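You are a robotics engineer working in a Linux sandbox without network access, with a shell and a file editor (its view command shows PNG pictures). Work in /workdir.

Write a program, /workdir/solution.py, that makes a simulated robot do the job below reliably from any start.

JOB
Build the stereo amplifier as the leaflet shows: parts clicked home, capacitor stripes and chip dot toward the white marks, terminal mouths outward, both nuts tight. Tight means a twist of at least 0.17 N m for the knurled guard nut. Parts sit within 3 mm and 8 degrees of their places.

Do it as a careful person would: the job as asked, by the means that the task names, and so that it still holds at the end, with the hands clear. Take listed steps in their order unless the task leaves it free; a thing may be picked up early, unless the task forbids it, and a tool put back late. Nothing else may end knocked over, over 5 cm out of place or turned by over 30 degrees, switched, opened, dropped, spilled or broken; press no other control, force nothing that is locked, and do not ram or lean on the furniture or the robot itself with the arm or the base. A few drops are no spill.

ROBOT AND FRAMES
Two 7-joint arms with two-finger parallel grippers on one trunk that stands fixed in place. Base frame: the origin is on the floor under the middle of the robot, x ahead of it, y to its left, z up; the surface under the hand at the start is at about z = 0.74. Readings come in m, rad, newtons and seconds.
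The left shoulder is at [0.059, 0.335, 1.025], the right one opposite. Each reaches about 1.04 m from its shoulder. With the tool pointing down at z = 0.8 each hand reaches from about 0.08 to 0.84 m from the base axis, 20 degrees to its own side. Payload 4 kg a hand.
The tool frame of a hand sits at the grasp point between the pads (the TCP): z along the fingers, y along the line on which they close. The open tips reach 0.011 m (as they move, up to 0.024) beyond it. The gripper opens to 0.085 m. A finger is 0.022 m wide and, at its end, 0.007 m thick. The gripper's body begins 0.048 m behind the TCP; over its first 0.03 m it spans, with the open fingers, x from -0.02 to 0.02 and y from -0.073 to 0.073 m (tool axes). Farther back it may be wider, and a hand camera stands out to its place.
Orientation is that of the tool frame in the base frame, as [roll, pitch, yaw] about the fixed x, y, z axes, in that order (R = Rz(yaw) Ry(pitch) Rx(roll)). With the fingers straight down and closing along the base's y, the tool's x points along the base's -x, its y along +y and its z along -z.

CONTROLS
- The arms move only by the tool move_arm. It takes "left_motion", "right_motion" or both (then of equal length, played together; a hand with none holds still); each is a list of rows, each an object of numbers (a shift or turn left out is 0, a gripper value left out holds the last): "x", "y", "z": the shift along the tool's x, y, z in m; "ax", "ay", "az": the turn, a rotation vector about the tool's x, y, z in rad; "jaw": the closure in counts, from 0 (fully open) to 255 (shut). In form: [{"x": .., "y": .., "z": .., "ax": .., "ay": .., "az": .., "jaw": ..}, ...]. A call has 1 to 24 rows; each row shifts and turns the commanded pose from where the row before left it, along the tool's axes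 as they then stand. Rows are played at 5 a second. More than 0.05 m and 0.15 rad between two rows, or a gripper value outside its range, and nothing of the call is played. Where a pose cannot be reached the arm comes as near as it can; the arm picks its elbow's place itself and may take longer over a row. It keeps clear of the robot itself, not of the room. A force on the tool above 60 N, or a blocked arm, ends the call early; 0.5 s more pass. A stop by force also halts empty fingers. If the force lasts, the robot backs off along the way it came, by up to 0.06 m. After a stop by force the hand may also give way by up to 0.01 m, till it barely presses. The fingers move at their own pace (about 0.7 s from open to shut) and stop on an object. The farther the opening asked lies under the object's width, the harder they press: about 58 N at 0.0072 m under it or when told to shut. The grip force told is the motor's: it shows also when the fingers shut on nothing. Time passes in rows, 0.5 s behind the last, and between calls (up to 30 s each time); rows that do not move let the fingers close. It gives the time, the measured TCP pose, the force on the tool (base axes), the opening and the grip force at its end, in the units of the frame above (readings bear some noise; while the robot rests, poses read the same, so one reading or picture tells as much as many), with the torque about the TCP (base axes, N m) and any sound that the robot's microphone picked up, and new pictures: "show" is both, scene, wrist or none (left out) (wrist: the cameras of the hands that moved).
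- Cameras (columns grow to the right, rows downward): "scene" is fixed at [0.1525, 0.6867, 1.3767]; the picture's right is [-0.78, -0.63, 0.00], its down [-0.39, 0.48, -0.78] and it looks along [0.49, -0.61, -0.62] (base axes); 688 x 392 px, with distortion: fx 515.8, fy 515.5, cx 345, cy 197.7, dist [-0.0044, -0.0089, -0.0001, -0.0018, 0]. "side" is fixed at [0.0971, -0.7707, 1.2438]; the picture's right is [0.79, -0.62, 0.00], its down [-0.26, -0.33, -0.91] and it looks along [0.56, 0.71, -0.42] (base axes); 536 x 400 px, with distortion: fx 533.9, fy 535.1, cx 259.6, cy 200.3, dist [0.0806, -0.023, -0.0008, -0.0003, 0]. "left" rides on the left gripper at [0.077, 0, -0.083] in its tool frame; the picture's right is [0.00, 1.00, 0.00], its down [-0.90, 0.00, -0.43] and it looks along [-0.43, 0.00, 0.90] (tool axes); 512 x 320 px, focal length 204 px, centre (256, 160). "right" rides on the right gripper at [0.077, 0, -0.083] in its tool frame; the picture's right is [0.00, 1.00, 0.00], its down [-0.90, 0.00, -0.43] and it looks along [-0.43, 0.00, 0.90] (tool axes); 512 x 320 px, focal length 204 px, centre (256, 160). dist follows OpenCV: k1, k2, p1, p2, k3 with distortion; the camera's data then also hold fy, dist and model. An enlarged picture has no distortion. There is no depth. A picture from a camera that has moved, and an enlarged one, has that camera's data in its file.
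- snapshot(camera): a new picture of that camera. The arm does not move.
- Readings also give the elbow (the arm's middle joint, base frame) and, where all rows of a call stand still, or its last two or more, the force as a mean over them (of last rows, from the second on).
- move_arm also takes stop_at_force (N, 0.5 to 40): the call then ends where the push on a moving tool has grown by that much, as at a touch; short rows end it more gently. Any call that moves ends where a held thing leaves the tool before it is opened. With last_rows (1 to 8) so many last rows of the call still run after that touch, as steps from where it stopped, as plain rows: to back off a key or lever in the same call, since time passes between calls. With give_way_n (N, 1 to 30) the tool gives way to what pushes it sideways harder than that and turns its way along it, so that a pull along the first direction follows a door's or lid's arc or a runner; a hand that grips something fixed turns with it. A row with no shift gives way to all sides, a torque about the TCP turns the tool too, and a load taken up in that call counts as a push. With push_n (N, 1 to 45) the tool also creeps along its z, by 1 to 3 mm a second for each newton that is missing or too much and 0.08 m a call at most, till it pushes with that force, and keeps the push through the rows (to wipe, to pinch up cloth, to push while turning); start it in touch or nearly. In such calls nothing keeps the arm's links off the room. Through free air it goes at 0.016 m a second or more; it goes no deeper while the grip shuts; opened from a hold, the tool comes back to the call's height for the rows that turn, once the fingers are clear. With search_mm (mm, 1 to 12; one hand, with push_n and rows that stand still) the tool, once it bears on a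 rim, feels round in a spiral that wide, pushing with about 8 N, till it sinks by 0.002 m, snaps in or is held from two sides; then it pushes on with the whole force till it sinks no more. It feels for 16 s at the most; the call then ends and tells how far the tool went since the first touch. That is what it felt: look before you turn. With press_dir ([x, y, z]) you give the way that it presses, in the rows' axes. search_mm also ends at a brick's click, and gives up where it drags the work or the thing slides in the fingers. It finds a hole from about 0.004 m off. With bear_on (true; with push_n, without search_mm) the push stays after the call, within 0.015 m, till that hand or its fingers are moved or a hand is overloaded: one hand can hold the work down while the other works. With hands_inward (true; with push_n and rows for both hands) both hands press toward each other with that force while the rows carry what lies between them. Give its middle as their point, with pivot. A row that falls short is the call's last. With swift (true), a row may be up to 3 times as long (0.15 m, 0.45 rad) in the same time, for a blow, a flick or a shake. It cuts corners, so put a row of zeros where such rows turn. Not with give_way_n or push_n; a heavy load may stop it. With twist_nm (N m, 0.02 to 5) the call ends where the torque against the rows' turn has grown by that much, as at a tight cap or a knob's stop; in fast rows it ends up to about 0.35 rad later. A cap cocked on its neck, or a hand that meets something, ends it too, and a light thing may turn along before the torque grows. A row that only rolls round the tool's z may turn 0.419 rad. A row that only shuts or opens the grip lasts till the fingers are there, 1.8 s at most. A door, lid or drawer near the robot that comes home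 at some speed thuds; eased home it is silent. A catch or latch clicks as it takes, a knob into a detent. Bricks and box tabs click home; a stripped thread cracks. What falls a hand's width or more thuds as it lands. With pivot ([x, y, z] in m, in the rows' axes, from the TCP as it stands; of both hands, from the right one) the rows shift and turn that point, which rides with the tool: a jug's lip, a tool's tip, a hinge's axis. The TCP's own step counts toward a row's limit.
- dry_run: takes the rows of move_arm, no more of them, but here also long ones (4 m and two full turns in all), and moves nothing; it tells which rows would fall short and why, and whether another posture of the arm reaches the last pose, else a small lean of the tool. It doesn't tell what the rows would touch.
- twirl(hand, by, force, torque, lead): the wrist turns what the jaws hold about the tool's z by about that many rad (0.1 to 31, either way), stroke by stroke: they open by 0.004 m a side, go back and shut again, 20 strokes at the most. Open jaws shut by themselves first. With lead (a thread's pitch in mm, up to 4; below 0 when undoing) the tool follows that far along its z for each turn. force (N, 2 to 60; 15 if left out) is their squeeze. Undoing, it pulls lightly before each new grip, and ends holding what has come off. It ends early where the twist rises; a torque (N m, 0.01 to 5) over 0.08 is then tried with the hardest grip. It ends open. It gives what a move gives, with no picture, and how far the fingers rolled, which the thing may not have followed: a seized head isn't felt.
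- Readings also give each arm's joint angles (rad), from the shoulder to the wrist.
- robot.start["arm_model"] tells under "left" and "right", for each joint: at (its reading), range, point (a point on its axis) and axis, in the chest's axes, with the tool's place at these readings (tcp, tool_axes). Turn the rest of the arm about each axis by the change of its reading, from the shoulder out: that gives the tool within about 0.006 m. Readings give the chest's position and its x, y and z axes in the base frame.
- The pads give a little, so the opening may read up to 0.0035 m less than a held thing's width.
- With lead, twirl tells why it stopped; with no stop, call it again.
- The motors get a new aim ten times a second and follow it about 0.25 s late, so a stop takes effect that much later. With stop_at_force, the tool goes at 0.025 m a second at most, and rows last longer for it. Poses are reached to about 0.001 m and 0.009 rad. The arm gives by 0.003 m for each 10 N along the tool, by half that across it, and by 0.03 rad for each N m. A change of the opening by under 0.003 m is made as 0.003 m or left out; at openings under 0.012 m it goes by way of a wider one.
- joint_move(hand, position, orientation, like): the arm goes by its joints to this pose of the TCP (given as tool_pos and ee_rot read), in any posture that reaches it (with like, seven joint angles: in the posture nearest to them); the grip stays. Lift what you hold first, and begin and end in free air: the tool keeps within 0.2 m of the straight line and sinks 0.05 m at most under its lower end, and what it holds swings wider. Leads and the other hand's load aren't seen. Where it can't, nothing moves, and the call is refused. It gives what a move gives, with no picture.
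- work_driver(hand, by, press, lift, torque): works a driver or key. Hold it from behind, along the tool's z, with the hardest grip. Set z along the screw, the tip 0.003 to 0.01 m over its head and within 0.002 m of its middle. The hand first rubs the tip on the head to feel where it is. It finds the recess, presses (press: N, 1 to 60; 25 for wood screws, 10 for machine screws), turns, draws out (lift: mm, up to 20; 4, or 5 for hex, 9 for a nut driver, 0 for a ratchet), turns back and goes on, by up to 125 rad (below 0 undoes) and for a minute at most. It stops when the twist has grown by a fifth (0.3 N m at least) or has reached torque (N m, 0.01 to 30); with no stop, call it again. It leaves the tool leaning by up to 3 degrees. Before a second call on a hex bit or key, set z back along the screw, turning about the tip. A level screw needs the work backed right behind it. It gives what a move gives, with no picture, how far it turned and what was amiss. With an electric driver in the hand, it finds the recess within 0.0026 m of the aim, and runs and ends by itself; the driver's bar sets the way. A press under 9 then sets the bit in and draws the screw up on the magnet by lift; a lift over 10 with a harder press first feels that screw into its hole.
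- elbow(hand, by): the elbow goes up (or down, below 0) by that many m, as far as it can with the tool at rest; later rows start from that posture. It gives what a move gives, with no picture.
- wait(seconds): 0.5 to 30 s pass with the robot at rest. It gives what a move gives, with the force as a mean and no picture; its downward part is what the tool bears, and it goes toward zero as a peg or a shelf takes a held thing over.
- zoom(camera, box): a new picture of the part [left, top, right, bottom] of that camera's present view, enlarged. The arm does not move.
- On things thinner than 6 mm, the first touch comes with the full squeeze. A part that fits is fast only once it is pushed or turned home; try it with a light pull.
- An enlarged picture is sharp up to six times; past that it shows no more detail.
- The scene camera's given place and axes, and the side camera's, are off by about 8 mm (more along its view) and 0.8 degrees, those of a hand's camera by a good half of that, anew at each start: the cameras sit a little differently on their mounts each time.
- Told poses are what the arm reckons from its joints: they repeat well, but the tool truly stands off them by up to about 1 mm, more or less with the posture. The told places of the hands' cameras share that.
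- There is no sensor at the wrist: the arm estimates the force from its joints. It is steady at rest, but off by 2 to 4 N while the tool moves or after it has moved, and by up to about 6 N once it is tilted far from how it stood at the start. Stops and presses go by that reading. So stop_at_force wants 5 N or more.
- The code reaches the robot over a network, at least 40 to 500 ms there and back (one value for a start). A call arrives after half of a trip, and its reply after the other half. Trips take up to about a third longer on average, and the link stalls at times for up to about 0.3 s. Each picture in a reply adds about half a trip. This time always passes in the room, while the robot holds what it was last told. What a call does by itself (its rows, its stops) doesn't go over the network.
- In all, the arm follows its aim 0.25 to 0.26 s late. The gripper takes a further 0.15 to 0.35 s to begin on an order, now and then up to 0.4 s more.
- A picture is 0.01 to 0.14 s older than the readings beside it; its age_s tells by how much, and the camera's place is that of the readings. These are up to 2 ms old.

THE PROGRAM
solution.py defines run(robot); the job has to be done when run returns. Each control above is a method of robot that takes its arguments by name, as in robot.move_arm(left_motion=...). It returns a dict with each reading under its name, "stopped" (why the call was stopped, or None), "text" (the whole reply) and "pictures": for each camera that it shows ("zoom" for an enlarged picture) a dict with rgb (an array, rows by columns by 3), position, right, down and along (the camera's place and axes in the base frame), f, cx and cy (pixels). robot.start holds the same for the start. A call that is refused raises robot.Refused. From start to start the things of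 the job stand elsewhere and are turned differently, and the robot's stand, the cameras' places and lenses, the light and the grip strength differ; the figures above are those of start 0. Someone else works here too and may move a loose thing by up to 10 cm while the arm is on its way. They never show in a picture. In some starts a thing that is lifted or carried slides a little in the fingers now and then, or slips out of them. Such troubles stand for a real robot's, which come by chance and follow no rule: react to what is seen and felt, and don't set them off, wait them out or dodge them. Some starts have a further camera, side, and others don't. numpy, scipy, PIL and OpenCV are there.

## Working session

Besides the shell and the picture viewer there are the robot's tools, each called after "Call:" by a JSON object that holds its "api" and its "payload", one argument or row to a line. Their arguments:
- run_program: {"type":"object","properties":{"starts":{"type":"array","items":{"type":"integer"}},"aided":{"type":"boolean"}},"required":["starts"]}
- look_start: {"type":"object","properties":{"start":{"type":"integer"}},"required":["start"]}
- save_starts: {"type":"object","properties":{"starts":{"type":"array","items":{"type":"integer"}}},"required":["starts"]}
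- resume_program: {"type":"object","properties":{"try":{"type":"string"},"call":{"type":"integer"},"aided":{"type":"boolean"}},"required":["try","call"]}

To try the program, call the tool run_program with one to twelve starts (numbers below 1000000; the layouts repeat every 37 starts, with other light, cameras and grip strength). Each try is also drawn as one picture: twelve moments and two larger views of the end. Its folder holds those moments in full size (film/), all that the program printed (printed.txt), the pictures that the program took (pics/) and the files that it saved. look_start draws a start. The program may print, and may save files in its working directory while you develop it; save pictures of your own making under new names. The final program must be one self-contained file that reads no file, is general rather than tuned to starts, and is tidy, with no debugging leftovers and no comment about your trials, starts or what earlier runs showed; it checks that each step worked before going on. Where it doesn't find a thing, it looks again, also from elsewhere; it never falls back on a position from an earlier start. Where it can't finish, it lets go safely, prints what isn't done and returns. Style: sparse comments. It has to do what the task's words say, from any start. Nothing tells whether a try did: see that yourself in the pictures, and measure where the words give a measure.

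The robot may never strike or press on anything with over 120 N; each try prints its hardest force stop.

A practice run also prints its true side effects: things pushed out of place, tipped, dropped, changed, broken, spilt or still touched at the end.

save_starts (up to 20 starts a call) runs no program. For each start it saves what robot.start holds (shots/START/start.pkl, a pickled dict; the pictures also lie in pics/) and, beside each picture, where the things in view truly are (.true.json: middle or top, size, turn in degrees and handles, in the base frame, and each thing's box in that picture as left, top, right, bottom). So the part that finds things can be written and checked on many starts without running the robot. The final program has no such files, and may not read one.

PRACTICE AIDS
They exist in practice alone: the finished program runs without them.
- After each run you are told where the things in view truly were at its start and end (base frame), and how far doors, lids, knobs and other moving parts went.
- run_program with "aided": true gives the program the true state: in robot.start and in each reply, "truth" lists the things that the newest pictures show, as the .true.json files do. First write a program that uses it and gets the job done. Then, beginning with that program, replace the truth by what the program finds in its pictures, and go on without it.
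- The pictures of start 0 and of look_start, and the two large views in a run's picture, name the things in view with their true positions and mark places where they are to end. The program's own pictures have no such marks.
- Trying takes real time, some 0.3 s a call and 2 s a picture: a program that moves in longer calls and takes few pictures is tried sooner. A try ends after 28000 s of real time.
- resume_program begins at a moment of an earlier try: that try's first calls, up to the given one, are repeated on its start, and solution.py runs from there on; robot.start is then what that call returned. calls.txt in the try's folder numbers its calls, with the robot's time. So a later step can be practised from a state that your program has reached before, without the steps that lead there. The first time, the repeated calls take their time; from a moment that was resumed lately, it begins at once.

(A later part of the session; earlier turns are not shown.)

View /tmp/b.png

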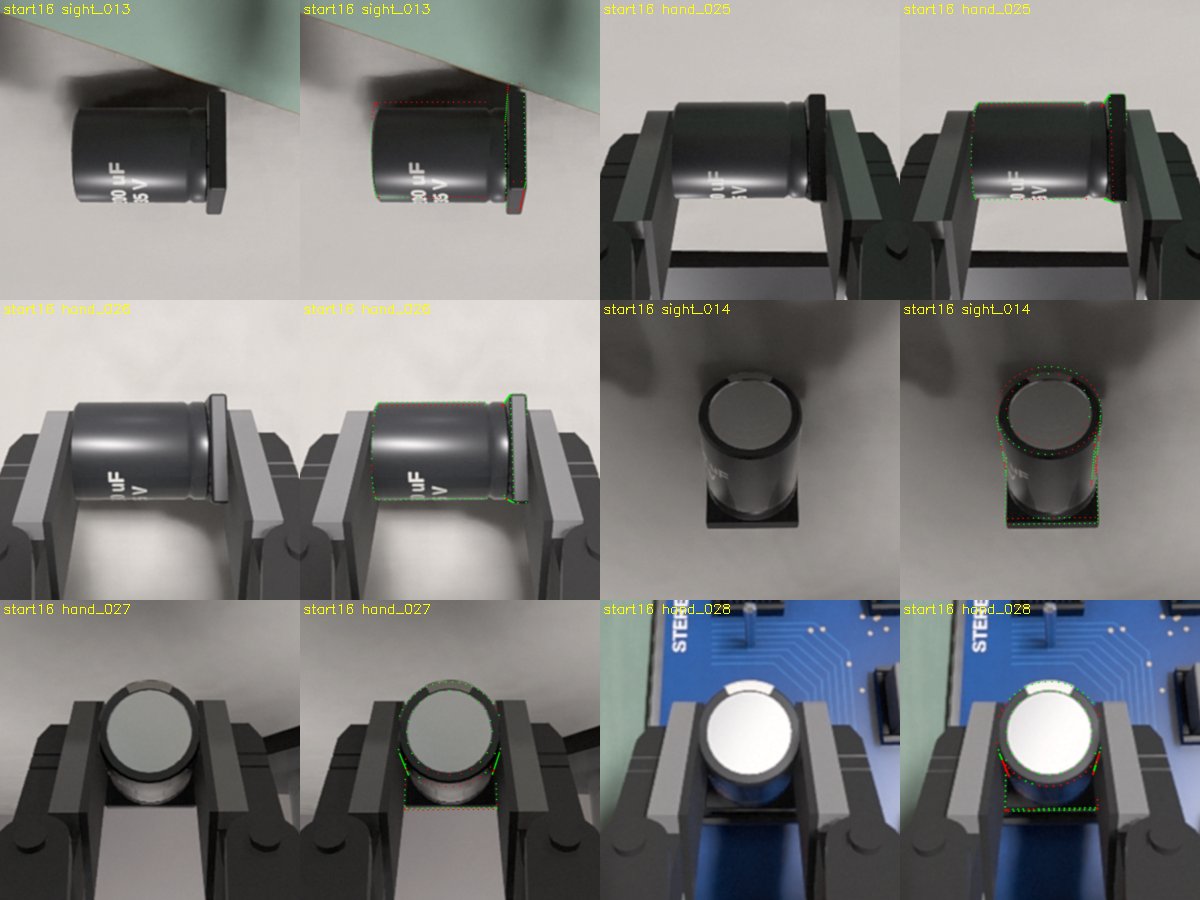

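```bash
cd /workdir; ls; wc -l src/*.py; cat src/j_assembly.py
```

```text
dev
pics
runs
shots
solution.py
src
start0
   204 src/a_geometry.py
   289 src/b_shapes.py
   186 src/c_fit.py
   107 src/d_bench.py
   322 src/e_arm.py
   146 src/f_survey.py
   159 src/g_recognise.py
   323 src/h_workshop.py
   153 src/i_grasps.py
   416 src/j_assembly.py
  2305 total


# ---------------------------------------------------------------- taking a part and putting it in

def shifts_in_hand(kind, closing, ray):
    """How a held part may have moved: which way, how many mm, by how many degrees, with what play, and how unlikely."""
    if ray is None:
        yield -EZ, 0, 0, (0.12, 0.25, 0.15), 0
    else:
        yield from ((ray, far, 0, (0.25, 0.25, 0.6), 0.011 * abs(far)) for far in (0, -2, 2))
    for far in (2, 4, 6.5, 9):
        yield -EZ, far, 0, (0.25, 0.25, 1.5), 0.06 + 0.004 * far
    for far, swing in itertools.product((0, 3), (-8, 8, -17, 17)):
        yield -EZ, far, swing, (0.15, 0.25, 0.3 + 0.4 * far), 0.06 + 0.004 * (far + abs(swing))
    for aside, far, swing in itertools.product((-45, -20, 20, 45), (3, 5.5, 8, 10.5), (0, -12, 12) if kind.folds else [0]):
        yield turn(closing * aside * DEG) @ -EZ, far, swing, (0.8, 0.25, 1.2), 0.17


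class Errand:
    """One move of one part by one hand. held is the part's pose in the tool's frame."""

    def __init__(self, shop, thing, move):
        self.shop, self.thing, self.move = shop, thing, move
        self.arm, self.kind, self.held = move.arm, thing.kind, inverse(move.hold)
        self.opening, self.window = move.width + SLACK, min(0.075 + 2.2 * thing.kind.shape.radius, 0.4)
        self.taken = self.carrying = False
        self.snaps = shop.snaps()

    def middle(self):
        return apply(self.arm.tool @ self.held, self.kind.shape.middle)

    def clicked(self):
        return self.shop.snaps() > self.snaps

    def sight(self, pose):
        """The part's pose as the hand above it sees it, and the way from it to the camera."""
        kind, spot = self.kind, self.thing.spot
        self.arm.rest()
        view, screens, best = self.arm.photo(spot, self.window), self.shop.screens(spot, self.thing), None
        for shift in [0 * EZ] + [4 * MM * heading(a * DEG) for a in range(0, 360, 60)]:
            prior = held_loosely(shifted(pose, shift), np.eye(3), (3, 3, 0.25), (0.3, 0.3, 4))
            seen = rated([view], kind, prior[0], (3, 2, 1, 0.6, 0.5), prior, screens)
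            best = seen if best is None or seen.merit > best.merit else best
            if convincing(best) and best.support > 0.78:
                break
        view.held, view.name = pose, kind.name
        log('sight', keep(view, 'sight'), best.support, best.merit, (best.pose[:3, 3] - pose[:3, 3]) * 1e3, gap(pose, best.pose)[3:] / DEG)
        if best.support < (0.62 if best.merit > 5 else 0.8):
            raise Gone(f"the {kind.name} isn't where it was")
        return kind.twin_near(best.pose, pose), view.pose[:3, 3] - spot

    def reach_round(self, pose, ray):
        """Lowers the fingers beside the part. Where they come near the ground, they feel for it and so correct the pose."""
        arm, move = self.arm, self.move
        fingers = apply(move.start @ move.hold, hand_points(round(self.opening / MM))[0])
        room, grasp = self.shop.relief([self.thing]).room(fingers, 0), pose @ move.hold
        depth = room + 2.5 * MM if room < 3 * MM else 0
        arm.settle(lifted(grasp, 0.03), 0.8 * MM)
        if arm.feel_down(grasp[2, 3] - depth, 7) > depth + 3 * MM:
            raise Blocked(f"the fingers met something beside the {self.kind.name}")
        log('down', room * 1e3, (arm.tool[:3, 3] - grasp[:3, 3]) * 1e3, arm.force)
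        if depth:
            arm.follow([lifted(arm.aim, grasp[2, 3] - depth - arm.aim[2, 3])] * 2)
            ground = arm.tool[2, 3] - grasp[2, 3] + room
            log('ground', ground * 1e3, arm.force)
            if ground > -1.5 * MM:
                return shifted(pose, ray / ray[2] * ground)
        return pose

    def pick(self):
        shop, arm, move, middle = self.shop, self.arm, self.move, self.kind.shape.middle
        shop.take_turn(arm)
        pose = lifted(move.start, 0.4 * self.thing.error)
        arm.travel(lifted(pose @ move.hold, 0.05), shop.relief(), opening=self.opening, onward=0.053)
        pose, ray = self.sight(pose)
        pose = self.reach_round(pose, ray)
        arm.settle(pose @ move.hold, 0.5 * MM)
        self.held = shifted(self.held, (apply(inverse(arm.tool) @ pose, middle) - apply(self.held, middle)) * [1, 0, 1])
        arm.grip(move.width - 9 * MM)
        log('grip', arm.opening * 1e3, move.width * 1e3, arm.force, gap(pose @ move.hold, arm.tool)[:3] * 1e3, arm.reply[arm.hand + '_grasp_force'])
        if not -3.6 * MM < arm.opening - move.width < 1.6 * MM:
            raise Gone(f"the fingers didn't close on the {self.kind.name} as they should")
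        arm.holding, self.taken, self.carrying = arm.opening, True, True
        arm.rise(0.045)
        arm.rest()
        self.see_hold(arm.photo(self.middle(), self.window), ray)

    def see_hold(self, view, ray=None):
        """Measures how the part sits between the pads. It may have slid or swung since it was last seen.

        Just after the pick it may also be off along the ray on which it was sighted, or have rolled between the pads.
        """
        kind, pose, closing = self.kind, view.tool @ self.held, view.tool[:3, 1]
        middle, fits = apply(pose, kind.shape.middle), []
        screens = self.shop.screens(middle, self.thing)
        loose = [1, 1, 1, 1, 1, 0.08 if ray is not None and kind is CAPACITOR else 1]
        for way, far, swing, play, doubt in shifts_in_hand(kind, closing, ray):
            way, Q = unit(way - closing * (way @ closing)), turn(closing * swing * DEG)
            start = frame(Q, middle - Q @ middle + way * far * MM) @ pose
            _, stiff = held_loosely(start, np.c_[np.cross(closing, way), closing, way], play, (0.3, 2 if swing else 0.4, 0.3))
            seen = fit([view], kind.shape, start, (2, 1.2, 0.8, 0.5), (start, stiff * np.outer(loose, loose)), screens)
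            fits.append((seen.support - doubt, seen.pose))
            if fits[0][0] > 0.8:
                break
        new = inverse(view.tool) @ kind.twin_near(max(fits, key=lambda f: f[0])[1], pose)
        view.held, view.name = self.held, kind.name
        log('hand', keep(view, 'hand'), fits[0][0], max(f[0] for f in fits), int(np.argmax([f[0] for f in fits])), (apply(new, kind.shape.middle) - apply(self.held, kind.shape.middle)) * 1e3, (self.held[:3, :3] @ gap(self.held, new)[3:] / DEG)[1], self.arm.opening * 1e3)
        self.held = new

    def carry(self, pose, height):
        """Brings the part so high over a pose."""
        shape = self.kind.shape
        load = apply(self.held, np.vstack([shape.hull[::3], shape.edge[::8]]))
        self.arm.travel(lifted(pose, height) @ inverse(self.held), self.shop.relief([self.thing]), load, onward=height + 0.004)
        self.arm.rest()

    def let_go(self, pose):
        self.arm.grip(self.opening)
        self.thing.see(self.kind, pose)
        self.carrying = False
        self.arm.rise(0.05)

    def put_down(self, pose):
        arm = self.arm
        self.carry(pose, 0.03)
        self.see_hold(arm.photo(self.middle(), self.window))
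        goal = pose @ inverse(self.held)
        arm.follow(line(arm.aim, lifted(goal, 0.025)))
        height = arm.feel_down(goal[2, 3] - 4 * MM) - 4 * MM
        log('put', (arm.tool[:3, 3] - goal[:3, 3]) * 1e3, arm.force)
        if height > 6 * MM and pose is not self.move.start:
            raise Blocked(f"something lies where the {self.kind.name} was to be put down")
        self.let_go(arm.tool @ self.held)

    def see_board(self, view, screens):
        """The board's pose as this view has it, with the arm's error in that posture."""
        board, best = self.shop.board, None
        ring = [view.pose[:3, :3] @ heading(a * DEG) for a in range(0, 360, 60)]
        for shift in [0 * EZ] + [way * far * MM for far in (2.5, 5) for way in ring]:
            start = shifted(board, shift)
            seen = fit([view], BOARD, start, (2.5, 1.5, 0.8, 0.5), (start, stiffness(MM, 0.1 * DEG)), screens[2:])
            best = seen if best is None or seen.support > best.support + 0.01 else best
            if best.support > 0.72:
                break
        point = view.onto_level(view.size / 2, 0)
        log('board', best.support, len(best.matches[0][0].points), (apply(best.pose @ inverse(board), point) - point) * 1e3, gap(board, best.pose)[3:] / DEG, np.linalg.norm(shift) * 1e3)
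        if best.support < 0.5:
            raise Shifted("the board isn't where it was")
        return best.pose

    def line_up(self, seat, rim):
        """Brings the part over its seat; gives the tool's pose for when it is home."""
        self.carry(self.shop.board @ seat, rim + 0.009)
        middle = self.middle()
        view = self.arm.photo(middle - EZ * (rim / 2 + 0.008), self.window + 0.04 + rim)
        self.see_hold(view)
        board = self.see_board(view, self.shop.screens(middle, self.thing) + [(self.kind.shape, view.tool @ self.held)])
        return board @ seat @ inverse(self.held)

    def insert(self, place):
        """Sets the part into its place as far as the fingers' hold can push it; gives how high it then stood."""
        arm, kind = self.arm, self.kind
        seat = kind.twin_near(place, inverse(self.shop.board) @ self.move.end)
        rim = kind.rim - place[2, 3]
        entered = rim - max(1.2 * MM, rim / 4)
        for attempt, twist in enumerate(np.array([0, 0.9, -0.9]) * MM / kind.shape.radius):
            goal, strayed = self.line_up(seat @ frame(spin(twist)), rim), False
            arm.settle(lifted(goal, rim + 2.5 * MM))
            height = arm.feel_down(goal[2, 3] - 4 * MM) - 4 * MM
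            log('touch', (arm.tool[:3, 3] - goal[:3, 3]) * 1e3, 'rim', rim * 1e3, arm.force)
            sunk = height < entered
            if height > (entered if kind.push or kind is NUT else 2.5 * MM) and not self.clicked():
                found = "two sides" in arm.push(10, search_mm=3)["text"]
                arm.ease_off()
                height = arm.feel_down(goal[2, 3] - 4 * MM) - 4 * MM
                strayed = np.linalg.norm((arm.tool - goal)[:2, 3]) > 5 * MM
                self.shop.jolted |= strayed
                sunk = height < entered or (found or attempt == 2) and not strayed and height < rim + MM < 6 * MM
                log('searched', sunk, (arm.tool[:3, 3] - goal[:3, 3]) * 1e3)
            if kind.push and (sunk or not strayed) and not self.clicked():
                arm.push(min(kind.push, 14))
                if kind.push > 14 and not self.clicked():
                    arm.push(kind.push)
                arm.ease_off()
            log('pushed', self.clicked(), (arm.tool[:3, 3] - goal[:3, 3]) * 1e3)
            if (sunk and (kind is not NUT or self.screw(attempt == 2))) or self.clicked():
                self.let_go(self.shop.board @ seat)
                return height
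            arm.rise(goal[2, 3] + rim + 0.009 - arm.tool[2, 3])
        raise Trouble(f"the {kind.name} doesn't go in")

    def screw(self, for_good):
        """Turns the nut down till it is tight. One that jams early or doesn't take is undone, to be set on anew."""
        arm, turned = self.arm, 0.0
        arm.push(6)
        for _ in range(6):
            turned += arm.twirl(25)
            if "torque" in (arm.reply["stopped"] or ""):
                break
        else:
            turned = 0.0
        if turned > 22:
            return True
        if for_good:
            self.shop.doubts.append("a nut didn't come tight")
            return True
        for _ in range(6):
            if arm.twirl(-25) == 0 or arm.opening < self.move.width + 2 * MM:
                break
        if abs(arm.opening - self.move.width) > 3.6 * MM:
            raise Gone("the nut didn't come off in the hand")
        arm.holding = arm.opening
        return False

    def inspect(self, place):
        """Looks whether the part stands in its place, from a second side if in doubt; gives how high it stands."""
        shop, kind, seat = self.shop, self.kind, self.shop.board @ place
        spot, window, views = apply(seat, kind.shape.middle), self.window + 0.04, []
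        while len(views) < 2:
            if views or shop.active.opening < 5 * MM:
                views.append(shop.look_closely(spot, views, window))
            else:
                shop.active.rest()
                views.append(shop.active.photo(spot, window))
            views[-1].correct(shop.board @ inverse(self.see_board(views[-1], shop.screens(spot))))
            seen = guess_in_place(views, kind, seat, shop.screens(spot, self.thing))
            aside, tilt = np.linalg.norm((seen.pose - seat)[:2, 3]), np.linalg.norm(gap(seat, seen.pose)[3:])
            straight = aside < 1.5 * MM + 0.004 * tilt and tilt < kind.wobble
            views[-1].held, views[-1].name = seen.pose, kind.name
            log('seated', keep(views[-1], 'seated'), seen.support, seen.merit, (seen.pose - seat)[:3, 3] * 1e3, gap(seat, seen.pose)[3:] / DEG, straight)
            if straight and seen.support > 0.68:
                break
        if seen.support < 0.42:
            raise Gone(f"the {kind.name} isn't to be seen in its place")
        if not straight and seen.support > 0.55:
            self.thing.see(kind, seen.pose)
            raise Trouble(f"the {kind.name} sits askew")
        return (seen.pose - seat)[2, 3]

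    def press_home(self, place):
        """Presses on the part's top with shut fingers; tells whether it is home."""
        kind = self.kind
        arm, pose = self.shop.poise(apply(self.shop.board @ place, EZ * kind.shape.high[2]), self.thing)
        arm.feel_down(pose[2, 3] - 3 * MM)
        log('press', arm.hand, (arm.tool[:3, 3] - pose[:3, 3]) * 1e3)
        for force in (20, 33, 45) if kind.push else (10,):
            if not self.clicked():
                arm.push(force)
        if kind.push and not self.clicked():
            arm.play([lifted(arm.aim, -k * MM) for k in (1, 2, 3, 4, 4, 4)])
            log('  extra', arm.force, extra(arm.reply))
        arm.ease_off()
        height = arm.tool[2, 3] - pose[2, 3]
        log('pressed', self.clicked(), (arm.tool[:3, 3] - pose[:3, 3]) * 1e3)
        arm.rise(0.04)
        return self.clicked() if kind.push else height < 2.5 * MM

    def build_in(self, place):
        """Tells whether the part is home."""
        height = self.insert(place)
        if self.clicked() or self.kind is NUT:
            return True
        self.inspect(place)
        if self.kind is SLEEVE or not self.kind.push and height < 2.5 * MM or self.press_home(place):
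            return True
        height = self.inspect(place)
        self.thing.see(self.kind, lifted(self.shop.board @ place, height))
        return False


# ---------------------------------------------------------------- the whole job

def persist(step, *arguments):
    for _ in range(2):
        with contextlib.suppress(Trouble):
            return step(*arguments)
        log('TROUBLE in', step.__name__)
    return step(*arguments)


class Assembly(Workshop):

    def __init__(self, robot):
        super().__init__(robot)
        self.errand = self.thing = None
        self.shunned, self.doubts = [], []

    def snaps(self):
        return sum(arm.snaps for arm in self.arms)

    def poise(self, top, thing, shift=0 * EZ):
        """Brings shut fingers over the top of a part; gives the arm and the pose in which they touch it."""
        arms = sorted(self.arms, key=lambda arm: arm is not self.active)
        for arm, pose in itertools.islice(pressing_poses(arms, top, self.relief([thing]), shift), 0, 24, 4):
            self.take_turn(arm)
            with contextlib.suppress(OutOfReach):
                arm.travel(lifted(pose, 0.03), self.relief(), opening=SHUT, onward=0.035)
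                arm.settle(lifted(pose, 0.012), 0.6 * MM)
                return arm, pose
        raise OutOfReach(f"the fingers can't get at the {thing.kind.name}")

    def draw_out(self, thing, place):
        """Draws a part that no grasp fits into the open, under the finger tips."""
        kind, relief = thing.kind, self.relief([thing])
        top = np.r_[thing.spot[:2], apply(thing.pose, kind.shape.hull)[:, 2].max()]
        shifts = ways_out(kind, thing.true_pose, relief)[:16]
        helpful = (s for s in shifts if plan(self.arms, kind, shifted(thing.true_pose, s), place, relief, self.shunned)[0])
        for shift in itertools.chain(helpful, shifts):
            with contextlib.suppress(OutOfReach):
                log('DRAG', thing.kind.name, thing.spot * 1e3, shift * 1e3)
                arm, pose = self.poise(top, thing, shift)
                arm.feel_down(pose[2, 3] - 8 * MM)
                arm.push(6, shift)
                arm.ease_off()
                raise Gone(f"the {kind.name} has been drawn out")
        raise Gone(f"the fingers can't get at the {kind.name}")

    def next_move(self, kind, place):
        """Plans an errand for a loose part of the kind; tells whether it ends in the place."""
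        if self.jolted:
            self.find_board_again()
        self.gather([kind], SLANTS)
        things = sorted(self.loose([kind]), key=lambda thing: np.linalg.norm(thing.spot - self.active.tool[:3, 3]))
        if not things:
            raise Stuck(f"no {kind.name} is to be found")
        for self.thing in things:
            move, last = plan(self.arms, kind, self.thing.true_pose, self.board @ place, self.relief([self.thing]), self.shunned)
            if move:
                log('== PLAN', kind.name, move.arm.hand, *(round(float(np.sign(T[2, 0]) * angle(T[:3, 2], -EZ) / DEG)) for T in (move.start @ move.hold, move.end @ move.hold)), float(move.cost), last, self.thing.spot * 1e3, move.end[:3, 3] * 1e3)
                self.errand = Errand(self, self.thing, move)
                return last
        self.draw_out(self.thing, self.board @ place)

    def recover(self, trouble):
        """Frees the hand, and looks again at what the trouble has put in doubt."""
        arm, errand, thing = self.active, self.errand, self.thing
        near = thing.spot if thing and isinstance(trouble, Gone) and not (errand and errand.carrying) else arm.tool[:3, 3]
        if errand and (arm.holding or not errand.taken):
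            self.shunned.append((errand.arm, (errand.move.end if errand.taken else errand.move.start) @ errand.move.hold))
        if arm.holding:
            arm.rise(0.03)
            errand.put_down(errand.move.start)
        elif arm.tool[2, 3] < 0.12:
            arm.grip(max(arm.opening, errand.opening if errand else 0))
            arm.rise(0.05)
        lost = [thing] if isinstance(trouble, Gone) or errand and errand.carrying else []
        if isinstance(trouble, Blocked):
            lost += [t for t in self.loose() if np.linalg.norm((t.spot - near)[:2]) < 0.12]
        self.things = [t for t in self.things if t.kind and t not in lost]
        self.errand = self.thing = None
        if isinstance(trouble, (Shifted, Blocked)):
            self.find_board_again()
        self.gather([t.kind for t in lost if t], SLANTS[:2], near)
        for t in lost:
            if t and t.kind in self.missing():
                self.look_again(t)

    def build_in(self, kind, place):
        """Works at one part till it is home."""
        trouble, unheard = None, 0
        for _ in range(20):
            try:
                if trouble:
                    self.recover(trouble)
                trouble = self.errand = self.thing = None
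                last = self.next_move(kind, place)
                self.errand.pick()
                if not last:
                    self.errand.put_down(self.errand.move.end)
                    continue
                home = self.errand.build_in(place)
                unheard += not home
                if home or unheard > 2:
                    self.doubts += [f"the {kind.name} may not be fully home"] * (not home)
                    self.thing.place, self.shunned = place, []
                    return
            except Trouble as error:
                log('TROUBLE', type(error).__name__, error, self.active.tool[:3, 3] * 1e3)
                trouble = error
        raise Stuck(f"the {kind.name} couldn't be put in: {trouble}")

    def prepare(self):
        views = self.find_board()
        for arm, view in zip(self.arms, views):
            persist(self.calibrate, arm)
            view.told = arm.agreed @ view.told
            arm.placed(view)
        persist(self.note_fixtures, views)
        persist(self.gather, KIT, SLANTS[:2])

    def clear_off(self):
        """Sets down what a hand still holds, and takes both hands away."""
        for arm in self.arms:
            with contextlib.suppress(Trouble):
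                if arm.holding:
                    arm.feel_down(TABLE)
                    arm.grip(arm.opening + SLACK)
                if arm.tool[2, 3] < 0.12:
                    arm.rise(0.05)
            with contextlib.suppress(Trouble):
                self.park(arm)


def run(robot):
    assembly = Assembly(robot)
    steps = [(kind, place) for kind in KIT for place in kind.places]
    try:
        assembly.prepare()
        while steps:
            assembly.build_in(*steps[0])
            steps.pop(0)
    except (Stuck, Trouble, robot.Refused) as reason:
        print(f"Stopped: {reason}. Not put in:", ", ".join(kind.name for kind, _ in steps))
    for doubt in assembly.doubts:
        print("Not done for sure:", doubt)
    assembly.clear_off()
```

```bash
cd /workdir; cat src/g_recognise.py; grep -n "def capacitor_shape" -A32 src/b_shapes.py
```

```text
# ---------------------------------------------------------------- telling the parts and their poses

SIGHTS = directions(300)


@functools.lru_cache(None)
def sketch(shape, sight):
    """A few of the edge points seen from one of the SIGHTS, about the middle, each with a point next to it."""
    index, _ = shape.visible_edges(shape.middle + 0.2 * SIGHTS[sight])
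    index = index[np.linspace(0, len(index) - 1, 64).astype(int)]
    return np.stack([shape.edge[index], shape.edge[index] + shape.tangent[index] * MM]) - shape.middle


class Scan:
    """A view's edges by direction at a pixel a millimetre, to slide shapes over. Floors are in mm above the table."""
    REACH, RIM = 27, 40
    GROUND = np.array([(x, y) for x in range(-20, 21) for y in range(-20, 21) if x * x + y * y < 450]) * MM

    def __init__(self, view, spot, floors):
        floor = int(np.median(floors))
        self.view, self.spot, self.floors = view, np.r_[spot[:2], TABLE + (floor + 9) * MM], floors
        self.origin, self.scale = view.project(self.spot), view.scale(self.spot) * MM
        strength, direction = view.ridges
        steps = np.arange(-self.REACH - self.RIM, self.REACH + self.RIM + 1) * self.scale
        pixels = self.origin + np.stack(np.meshgrid(steps, steps), -1)
        maps = []
        for k in range(8):
            along = strength * np.maximum(np.cos(2 * direction - k * np.pi / 4), 0) ** 2
            along = cv2.GaussianBlur(cv2.dilate(along, disc(0.9 * self.scale)), (0, 0), 0.5 * self.scale)
            along = sample(np.pad(along[1:-1, 1:-1], 1), pixels)
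            maps.append(np.rint(170 * (along - 0.45 * cv2.blur(along, (9, 9))) + 80).astype(np.uint8))
        self.windows = np.lib.stride_tricks.sliding_window_view(np.array(maps), (2 * self.REACH + 1,) * 2, (1, 2))
        middles = np.array([np.insert(spot[:2] + self.GROUND, 2, TABLE + layer * MM, 1) for layer in range(max(floors) + 37)])
        cells = np.rint((view.project(middles) - self.origin) / self.scale).clip(-self.REACH, self.REACH) + self.REACH
        self.cells = (cells @ [1, 2 * self.REACH + 1]).astype(int)
        self.tints = tints(sample(cv2.blur(view.rgb, (5, 5)), view.project(middles[[floor, floor + 7, floor + 15]])).reshape(-1, 3))

    def likeness(self, shape, R, layers):
        """How well the shape, so turned, matches with its middle over the GROUND, so many mm above the table."""
        sight = int((SIGHTS @ (R.T @ (self.view.pose[:3, 3] - self.spot))).argmax())
        here, beside = (self.view.project(self.spot + sketch(shape, sight) @ R.T) - self.origin) / self.scale
        way = np.rint(np.arctan2(*(beside - here).T[::-1]) * 8 / np.pi + 4).astype(int) % 8
        x, y = (np.rint(here).clip(-self.RIM, self.RIM).astype(int) + self.RIM).T
        return (self.windows[way, y, x].sum(0, dtype=np.uint16).ravel()[self.cells[layers]] / len(x) - 80) / 170


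def sweep(scans, kind, turns, count):
    """The likeliest few poses of a kind that lies on one of the floors."""
    found = []
    for R in turns:
        layers = scans[0].floors + round(-((kind.shape.hull - kind.shape.middle) @ R[2]).min() / MM)
        likeness = sum(scan.likeness(kind.shape, R, layers) for scan in scans) / len(scans)
        k, cell = np.unravel_index(likeness.argmax(), likeness.shape)
        middle = np.r_[scans[0].spot[:2] + Scan.GROUND[cell], TABLE + layers[k] * MM]
        found.append((likeness[k, cell], frame(R, middle - R @ kind.shape.middle)))
    poses = []
    for likeness, pose in sorted(found, key=lambda f: -f[0])[:40 * count]:
        if len(poses) < count and not any(kind.alike(pose, other, 3 * MM, 25 * DEG) for _, other in poses):
            poses.append((likeness, pose))
    return poses


def leeway(level):
    """How far off a part's tint may be; the board casts its blue on what lies on it."""
    return 0.55 if level > -5 * MM else 0.2


def merit(kind, seen, screens):
    """How much speaks for a fit: edges where the part has them, none where it is plain, and its tint."""
    shape = kind.shape
    points, normals, paints = shape.skin
    total, colours = 0.0, []
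    for edges, pose in seen.matches:
        view = edges.view
        eye, scale = apply(inverse(pose), view.pose[:3, 3]), view.scale(pose[:3, 3]) * MM
        shown = (unit(eye - points) * normals).sum(1) > 0.2
        shown[shown] = ~shape.hides(points[shown], eye) & view.shows(apply(pose, points[shown]), screens=screens)
        if shown.any() and len(edges.points):
            rims, pixels = view.project(apply(pose, edges.points)), view.project(apply(pose, points[shown]))
            support, printed = edges.support(pose), shape.printed[edges.index]
            contrast = sample(cv2.dilate(view.bold, disc(0.3 * scale)), rims[None])[0]
            total += np.where(printed, 2 * (support * np.sqrt(contrast) - 0.45), support - 0.45).sum()
            apart = np.linalg.norm(pixels[:, None] - rims, axis=2).min(1) > 1.1 * scale
            near, around = (sample(cv2.dilate(view.bold, disc(r * scale)), pixels[None])[0] for r in (0.4, 0.9))
            own = sample(view.rgb, pixels[None])[0]
            pale = np.clip(own.mean(1) / (np.median(own.mean(1)) + 3) - 1.3, 0, 1)
            evidence = {"plain": 0.08 - near, "shaded": 0.09 - 0.4 * near, "rough": around - 0.4,
                        "pale": pale - 0.4, "dark": 0.05 - 0.5 * pale}
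            total += 2 * apart @ np.select([paints[shown] == paint for paint in evidence], list(evidence.values()))
            glare = own.max(1) > max(0.8 * view.rgb.max(), np.percentile(own.max(1), 15))
            colours += list(own[~glare])
    stain = kind.off_tint(np.median(tints(np.array(colours)), 0)) if colours else 1
    return total - 600 * max(stain - leeway(apply(seen.pose, shape.hull)[:, 2].min()), 0) * len(seen.matches)


Guess = namedtuple("Guess", "kind pose support merit")


def rated(views, kind, pose, reaches=(2.5, 1.5, 0.8, 0.5), prior=None, screens=()):
    seen = fit(views, kind.shape, pose, reaches, prior, screens, slack=0.3 * MM)
    return Guess(kind, seen.pose, seen.support, merit(kind, seen, screens) / len(views))


def convincing(guess):
    return guess.support > 0.66 and guess.merit > 24


def floors_round(spot, relief):
    """The levels on which a part near the spot may lie."""
    heights = np.rint((relief.height(spot[:2] + Scan.GROUND) - TABLE) / MM).astype(int)
    levels, counts = np.unique(heights.clip(0, 90), return_counts=True)
    floors = [level + by for level in levels[counts >= min(100, counts.max())] for by in (-1, 1)]
    return np.unique(floors + [-1, 1, 4, 7, 9] * int(levels[0] < 10))


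def recognise(views, spot, floors, kinds, tilted=False, screens=()):
    """Guesses at the part near the spot, the best first."""
    scans, starts = [Scan(view, spot, floors) for view in views], []
    for kind in kinds:
        if max((kind.off_tint(scan.tints) < leeway(TABLE + max(floors) * MM) + 0.04).sum() for scan in scans) > 60:
            turns = kind.tilts if tilted else kind.rests
            starts += [(likeness, kind, pose) for likeness, pose in sweep(scans, kind, turns, 12)]
    starts.sort(key=lambda start: -start[0])
    guesses = []
    for likeness, kind, pose in starts:
        own = [guess.support for guess in guesses if guess.kind is kind]
        if len(own) < 1 + 2 * (likeness > starts[0][0] - 0.08) or max(own) > max(0.6, *(g.support - 0.1 for g in guesses)):
            guesses.append(rated(views, kind, pose, screens=screens))
    return sorted(guesses, key=lambda guess: -guess.merit)


def lead(guesses):
    """By how much the best guess beats those that differ from it."""
    best = guesses[0]
    rivals = [g.merit for g in guesses if g.kind is not best.kind or not g.kind.alike(g.pose, best.pose, 4 * MM, 20 * DEG)]
    return best.merit - max(rivals + [0])


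def held_loosely(pose, axes, shift, tilt):
    """A prior for fit() whose shifts and tilts are told along other axes, about the part's origin."""
    Q = np.kron(np.eye(2), axes.T @ pose[:3, :3])
    return pose, Q.T @ stiffness(np.array(shift) * MM, np.array(tilt) * DEG) @ Q


def guess_in_place(views, kind, seat, screens):
    """A part at its seat, level or tipped. Two views are also swept for poses farther off."""
    starts = [lifted(seat, height) for height in (0, kind.short + 2 * MM)]
    starts += [seat @ frame(turn(np.cross(way, EZ) * 13 * DEG), (way + 3.6 * EZ) * MM) for way in SIDES]
    if len(views) > 1 and kind is not PLATE:
        floors = round((seat[2, 3] - TABLE) / MM) + np.arange(0, 6 + kind.short / MM, 2, int)
        scans = [Scan(view, seat[:3, 3], floors) for view in views]
        for turns in (kind.rests, kind.tilts):
            turns = [R for R in turns if kind.alike(frame(R), frame(seat[:3, :3]), 1, 50 * DEG)]
            starts += [pose for _, pose in sweep(scans, kind, turns, 8)]
    guesses = [rated(views, kind, start, prior=held_loosely(start, np.eye(3), (1, 1, 0.6), 2), screens=screens) for start in starts]
    best = guesses[np.argmax([guess.merit + 6 * (k < 2) + 6 * (k < 6) for k, guess in enumerate(guesses)])]
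    return best._replace(pose=kind.twin_near(best.pose, seat))
122:def capacitor_shape():
123-    shape = Shape().prism(oblong(22.75, 22.75), 0, 3.4, "plain").prism(circle(10.4), 3.4, 7.9, None, traced="")
124-    shape.prism(circle(11), 7.9, 33.4, "dark", "glossy", traced="st").mark(circle(8.85), 2, 33.8, "glossy")
125-    for normal in (heading(151.5 * DEG), heading(208.5 * DEG)):
126-        shape.lines.append(((11.1 * normal + 8 * EZ) * MM, (11.1 * normal + 33 * EZ) * MM, normal, normal, False))
127-    shape.mark(oblong(10.5, 25.8, 0, 20.8), 0, -10.5, "pale", -1, traced=False)
128-    shape.mark(oblong(6, 9, -7, 21.3), 0, 9, "glossy", traced=False)
129-    return shape.mark(oblong(12, 9, 3, 21.3), 1, -9.5, "rough", -1, traced=False).finish()
130-
131-
132-def chip_shape():
133-    shape = Shape().prism(oblong(15.55, 19.6), 0, 12.15, "plain")
134-    for side in (1, -1):
135-        shape.mark(oblong(14, 7, 0, 4.5), 1, side * 10, "rough", side, traced=False)
136-    return shape.mark(oblong(8.4, 16.2, 2.15), 2, 12.45, "glossy").mark(circle(2.05, -5.2, 0, 12), 2, 12.45, None).finish()
137-
138-
139-def terminal_shape():
140-    shape = Shape().prism(oblong(19.6, 13.65), 0, 17.6, "plain")
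141-    for x in (-5, 5):
142-        shape.mark(oblong(6, 6.5, x, 11.1), 1, -7.15, "glossy", -1).mark(circle(2.55, x, 1.4, 12), 2, 18.07, None)
143-    return shape.finish()
144-
145-
146-def fuse_shape():
147-    shape = Shape().prism(oblong(4.8, 18.6), 6.3, 18.45, "plain", "glossy")
148-    for y in (-4.6, 4.6):
149-        shape.prism(oblong(0.8, 5, 0, y), 0, 6.3, None, traced="bs")
150-    return shape.finish()
151-
152-
153-def sink_shape():
154-    shape = Shape().prism(oblong(29.6, 54), 0, 4.2, "glossy")
```

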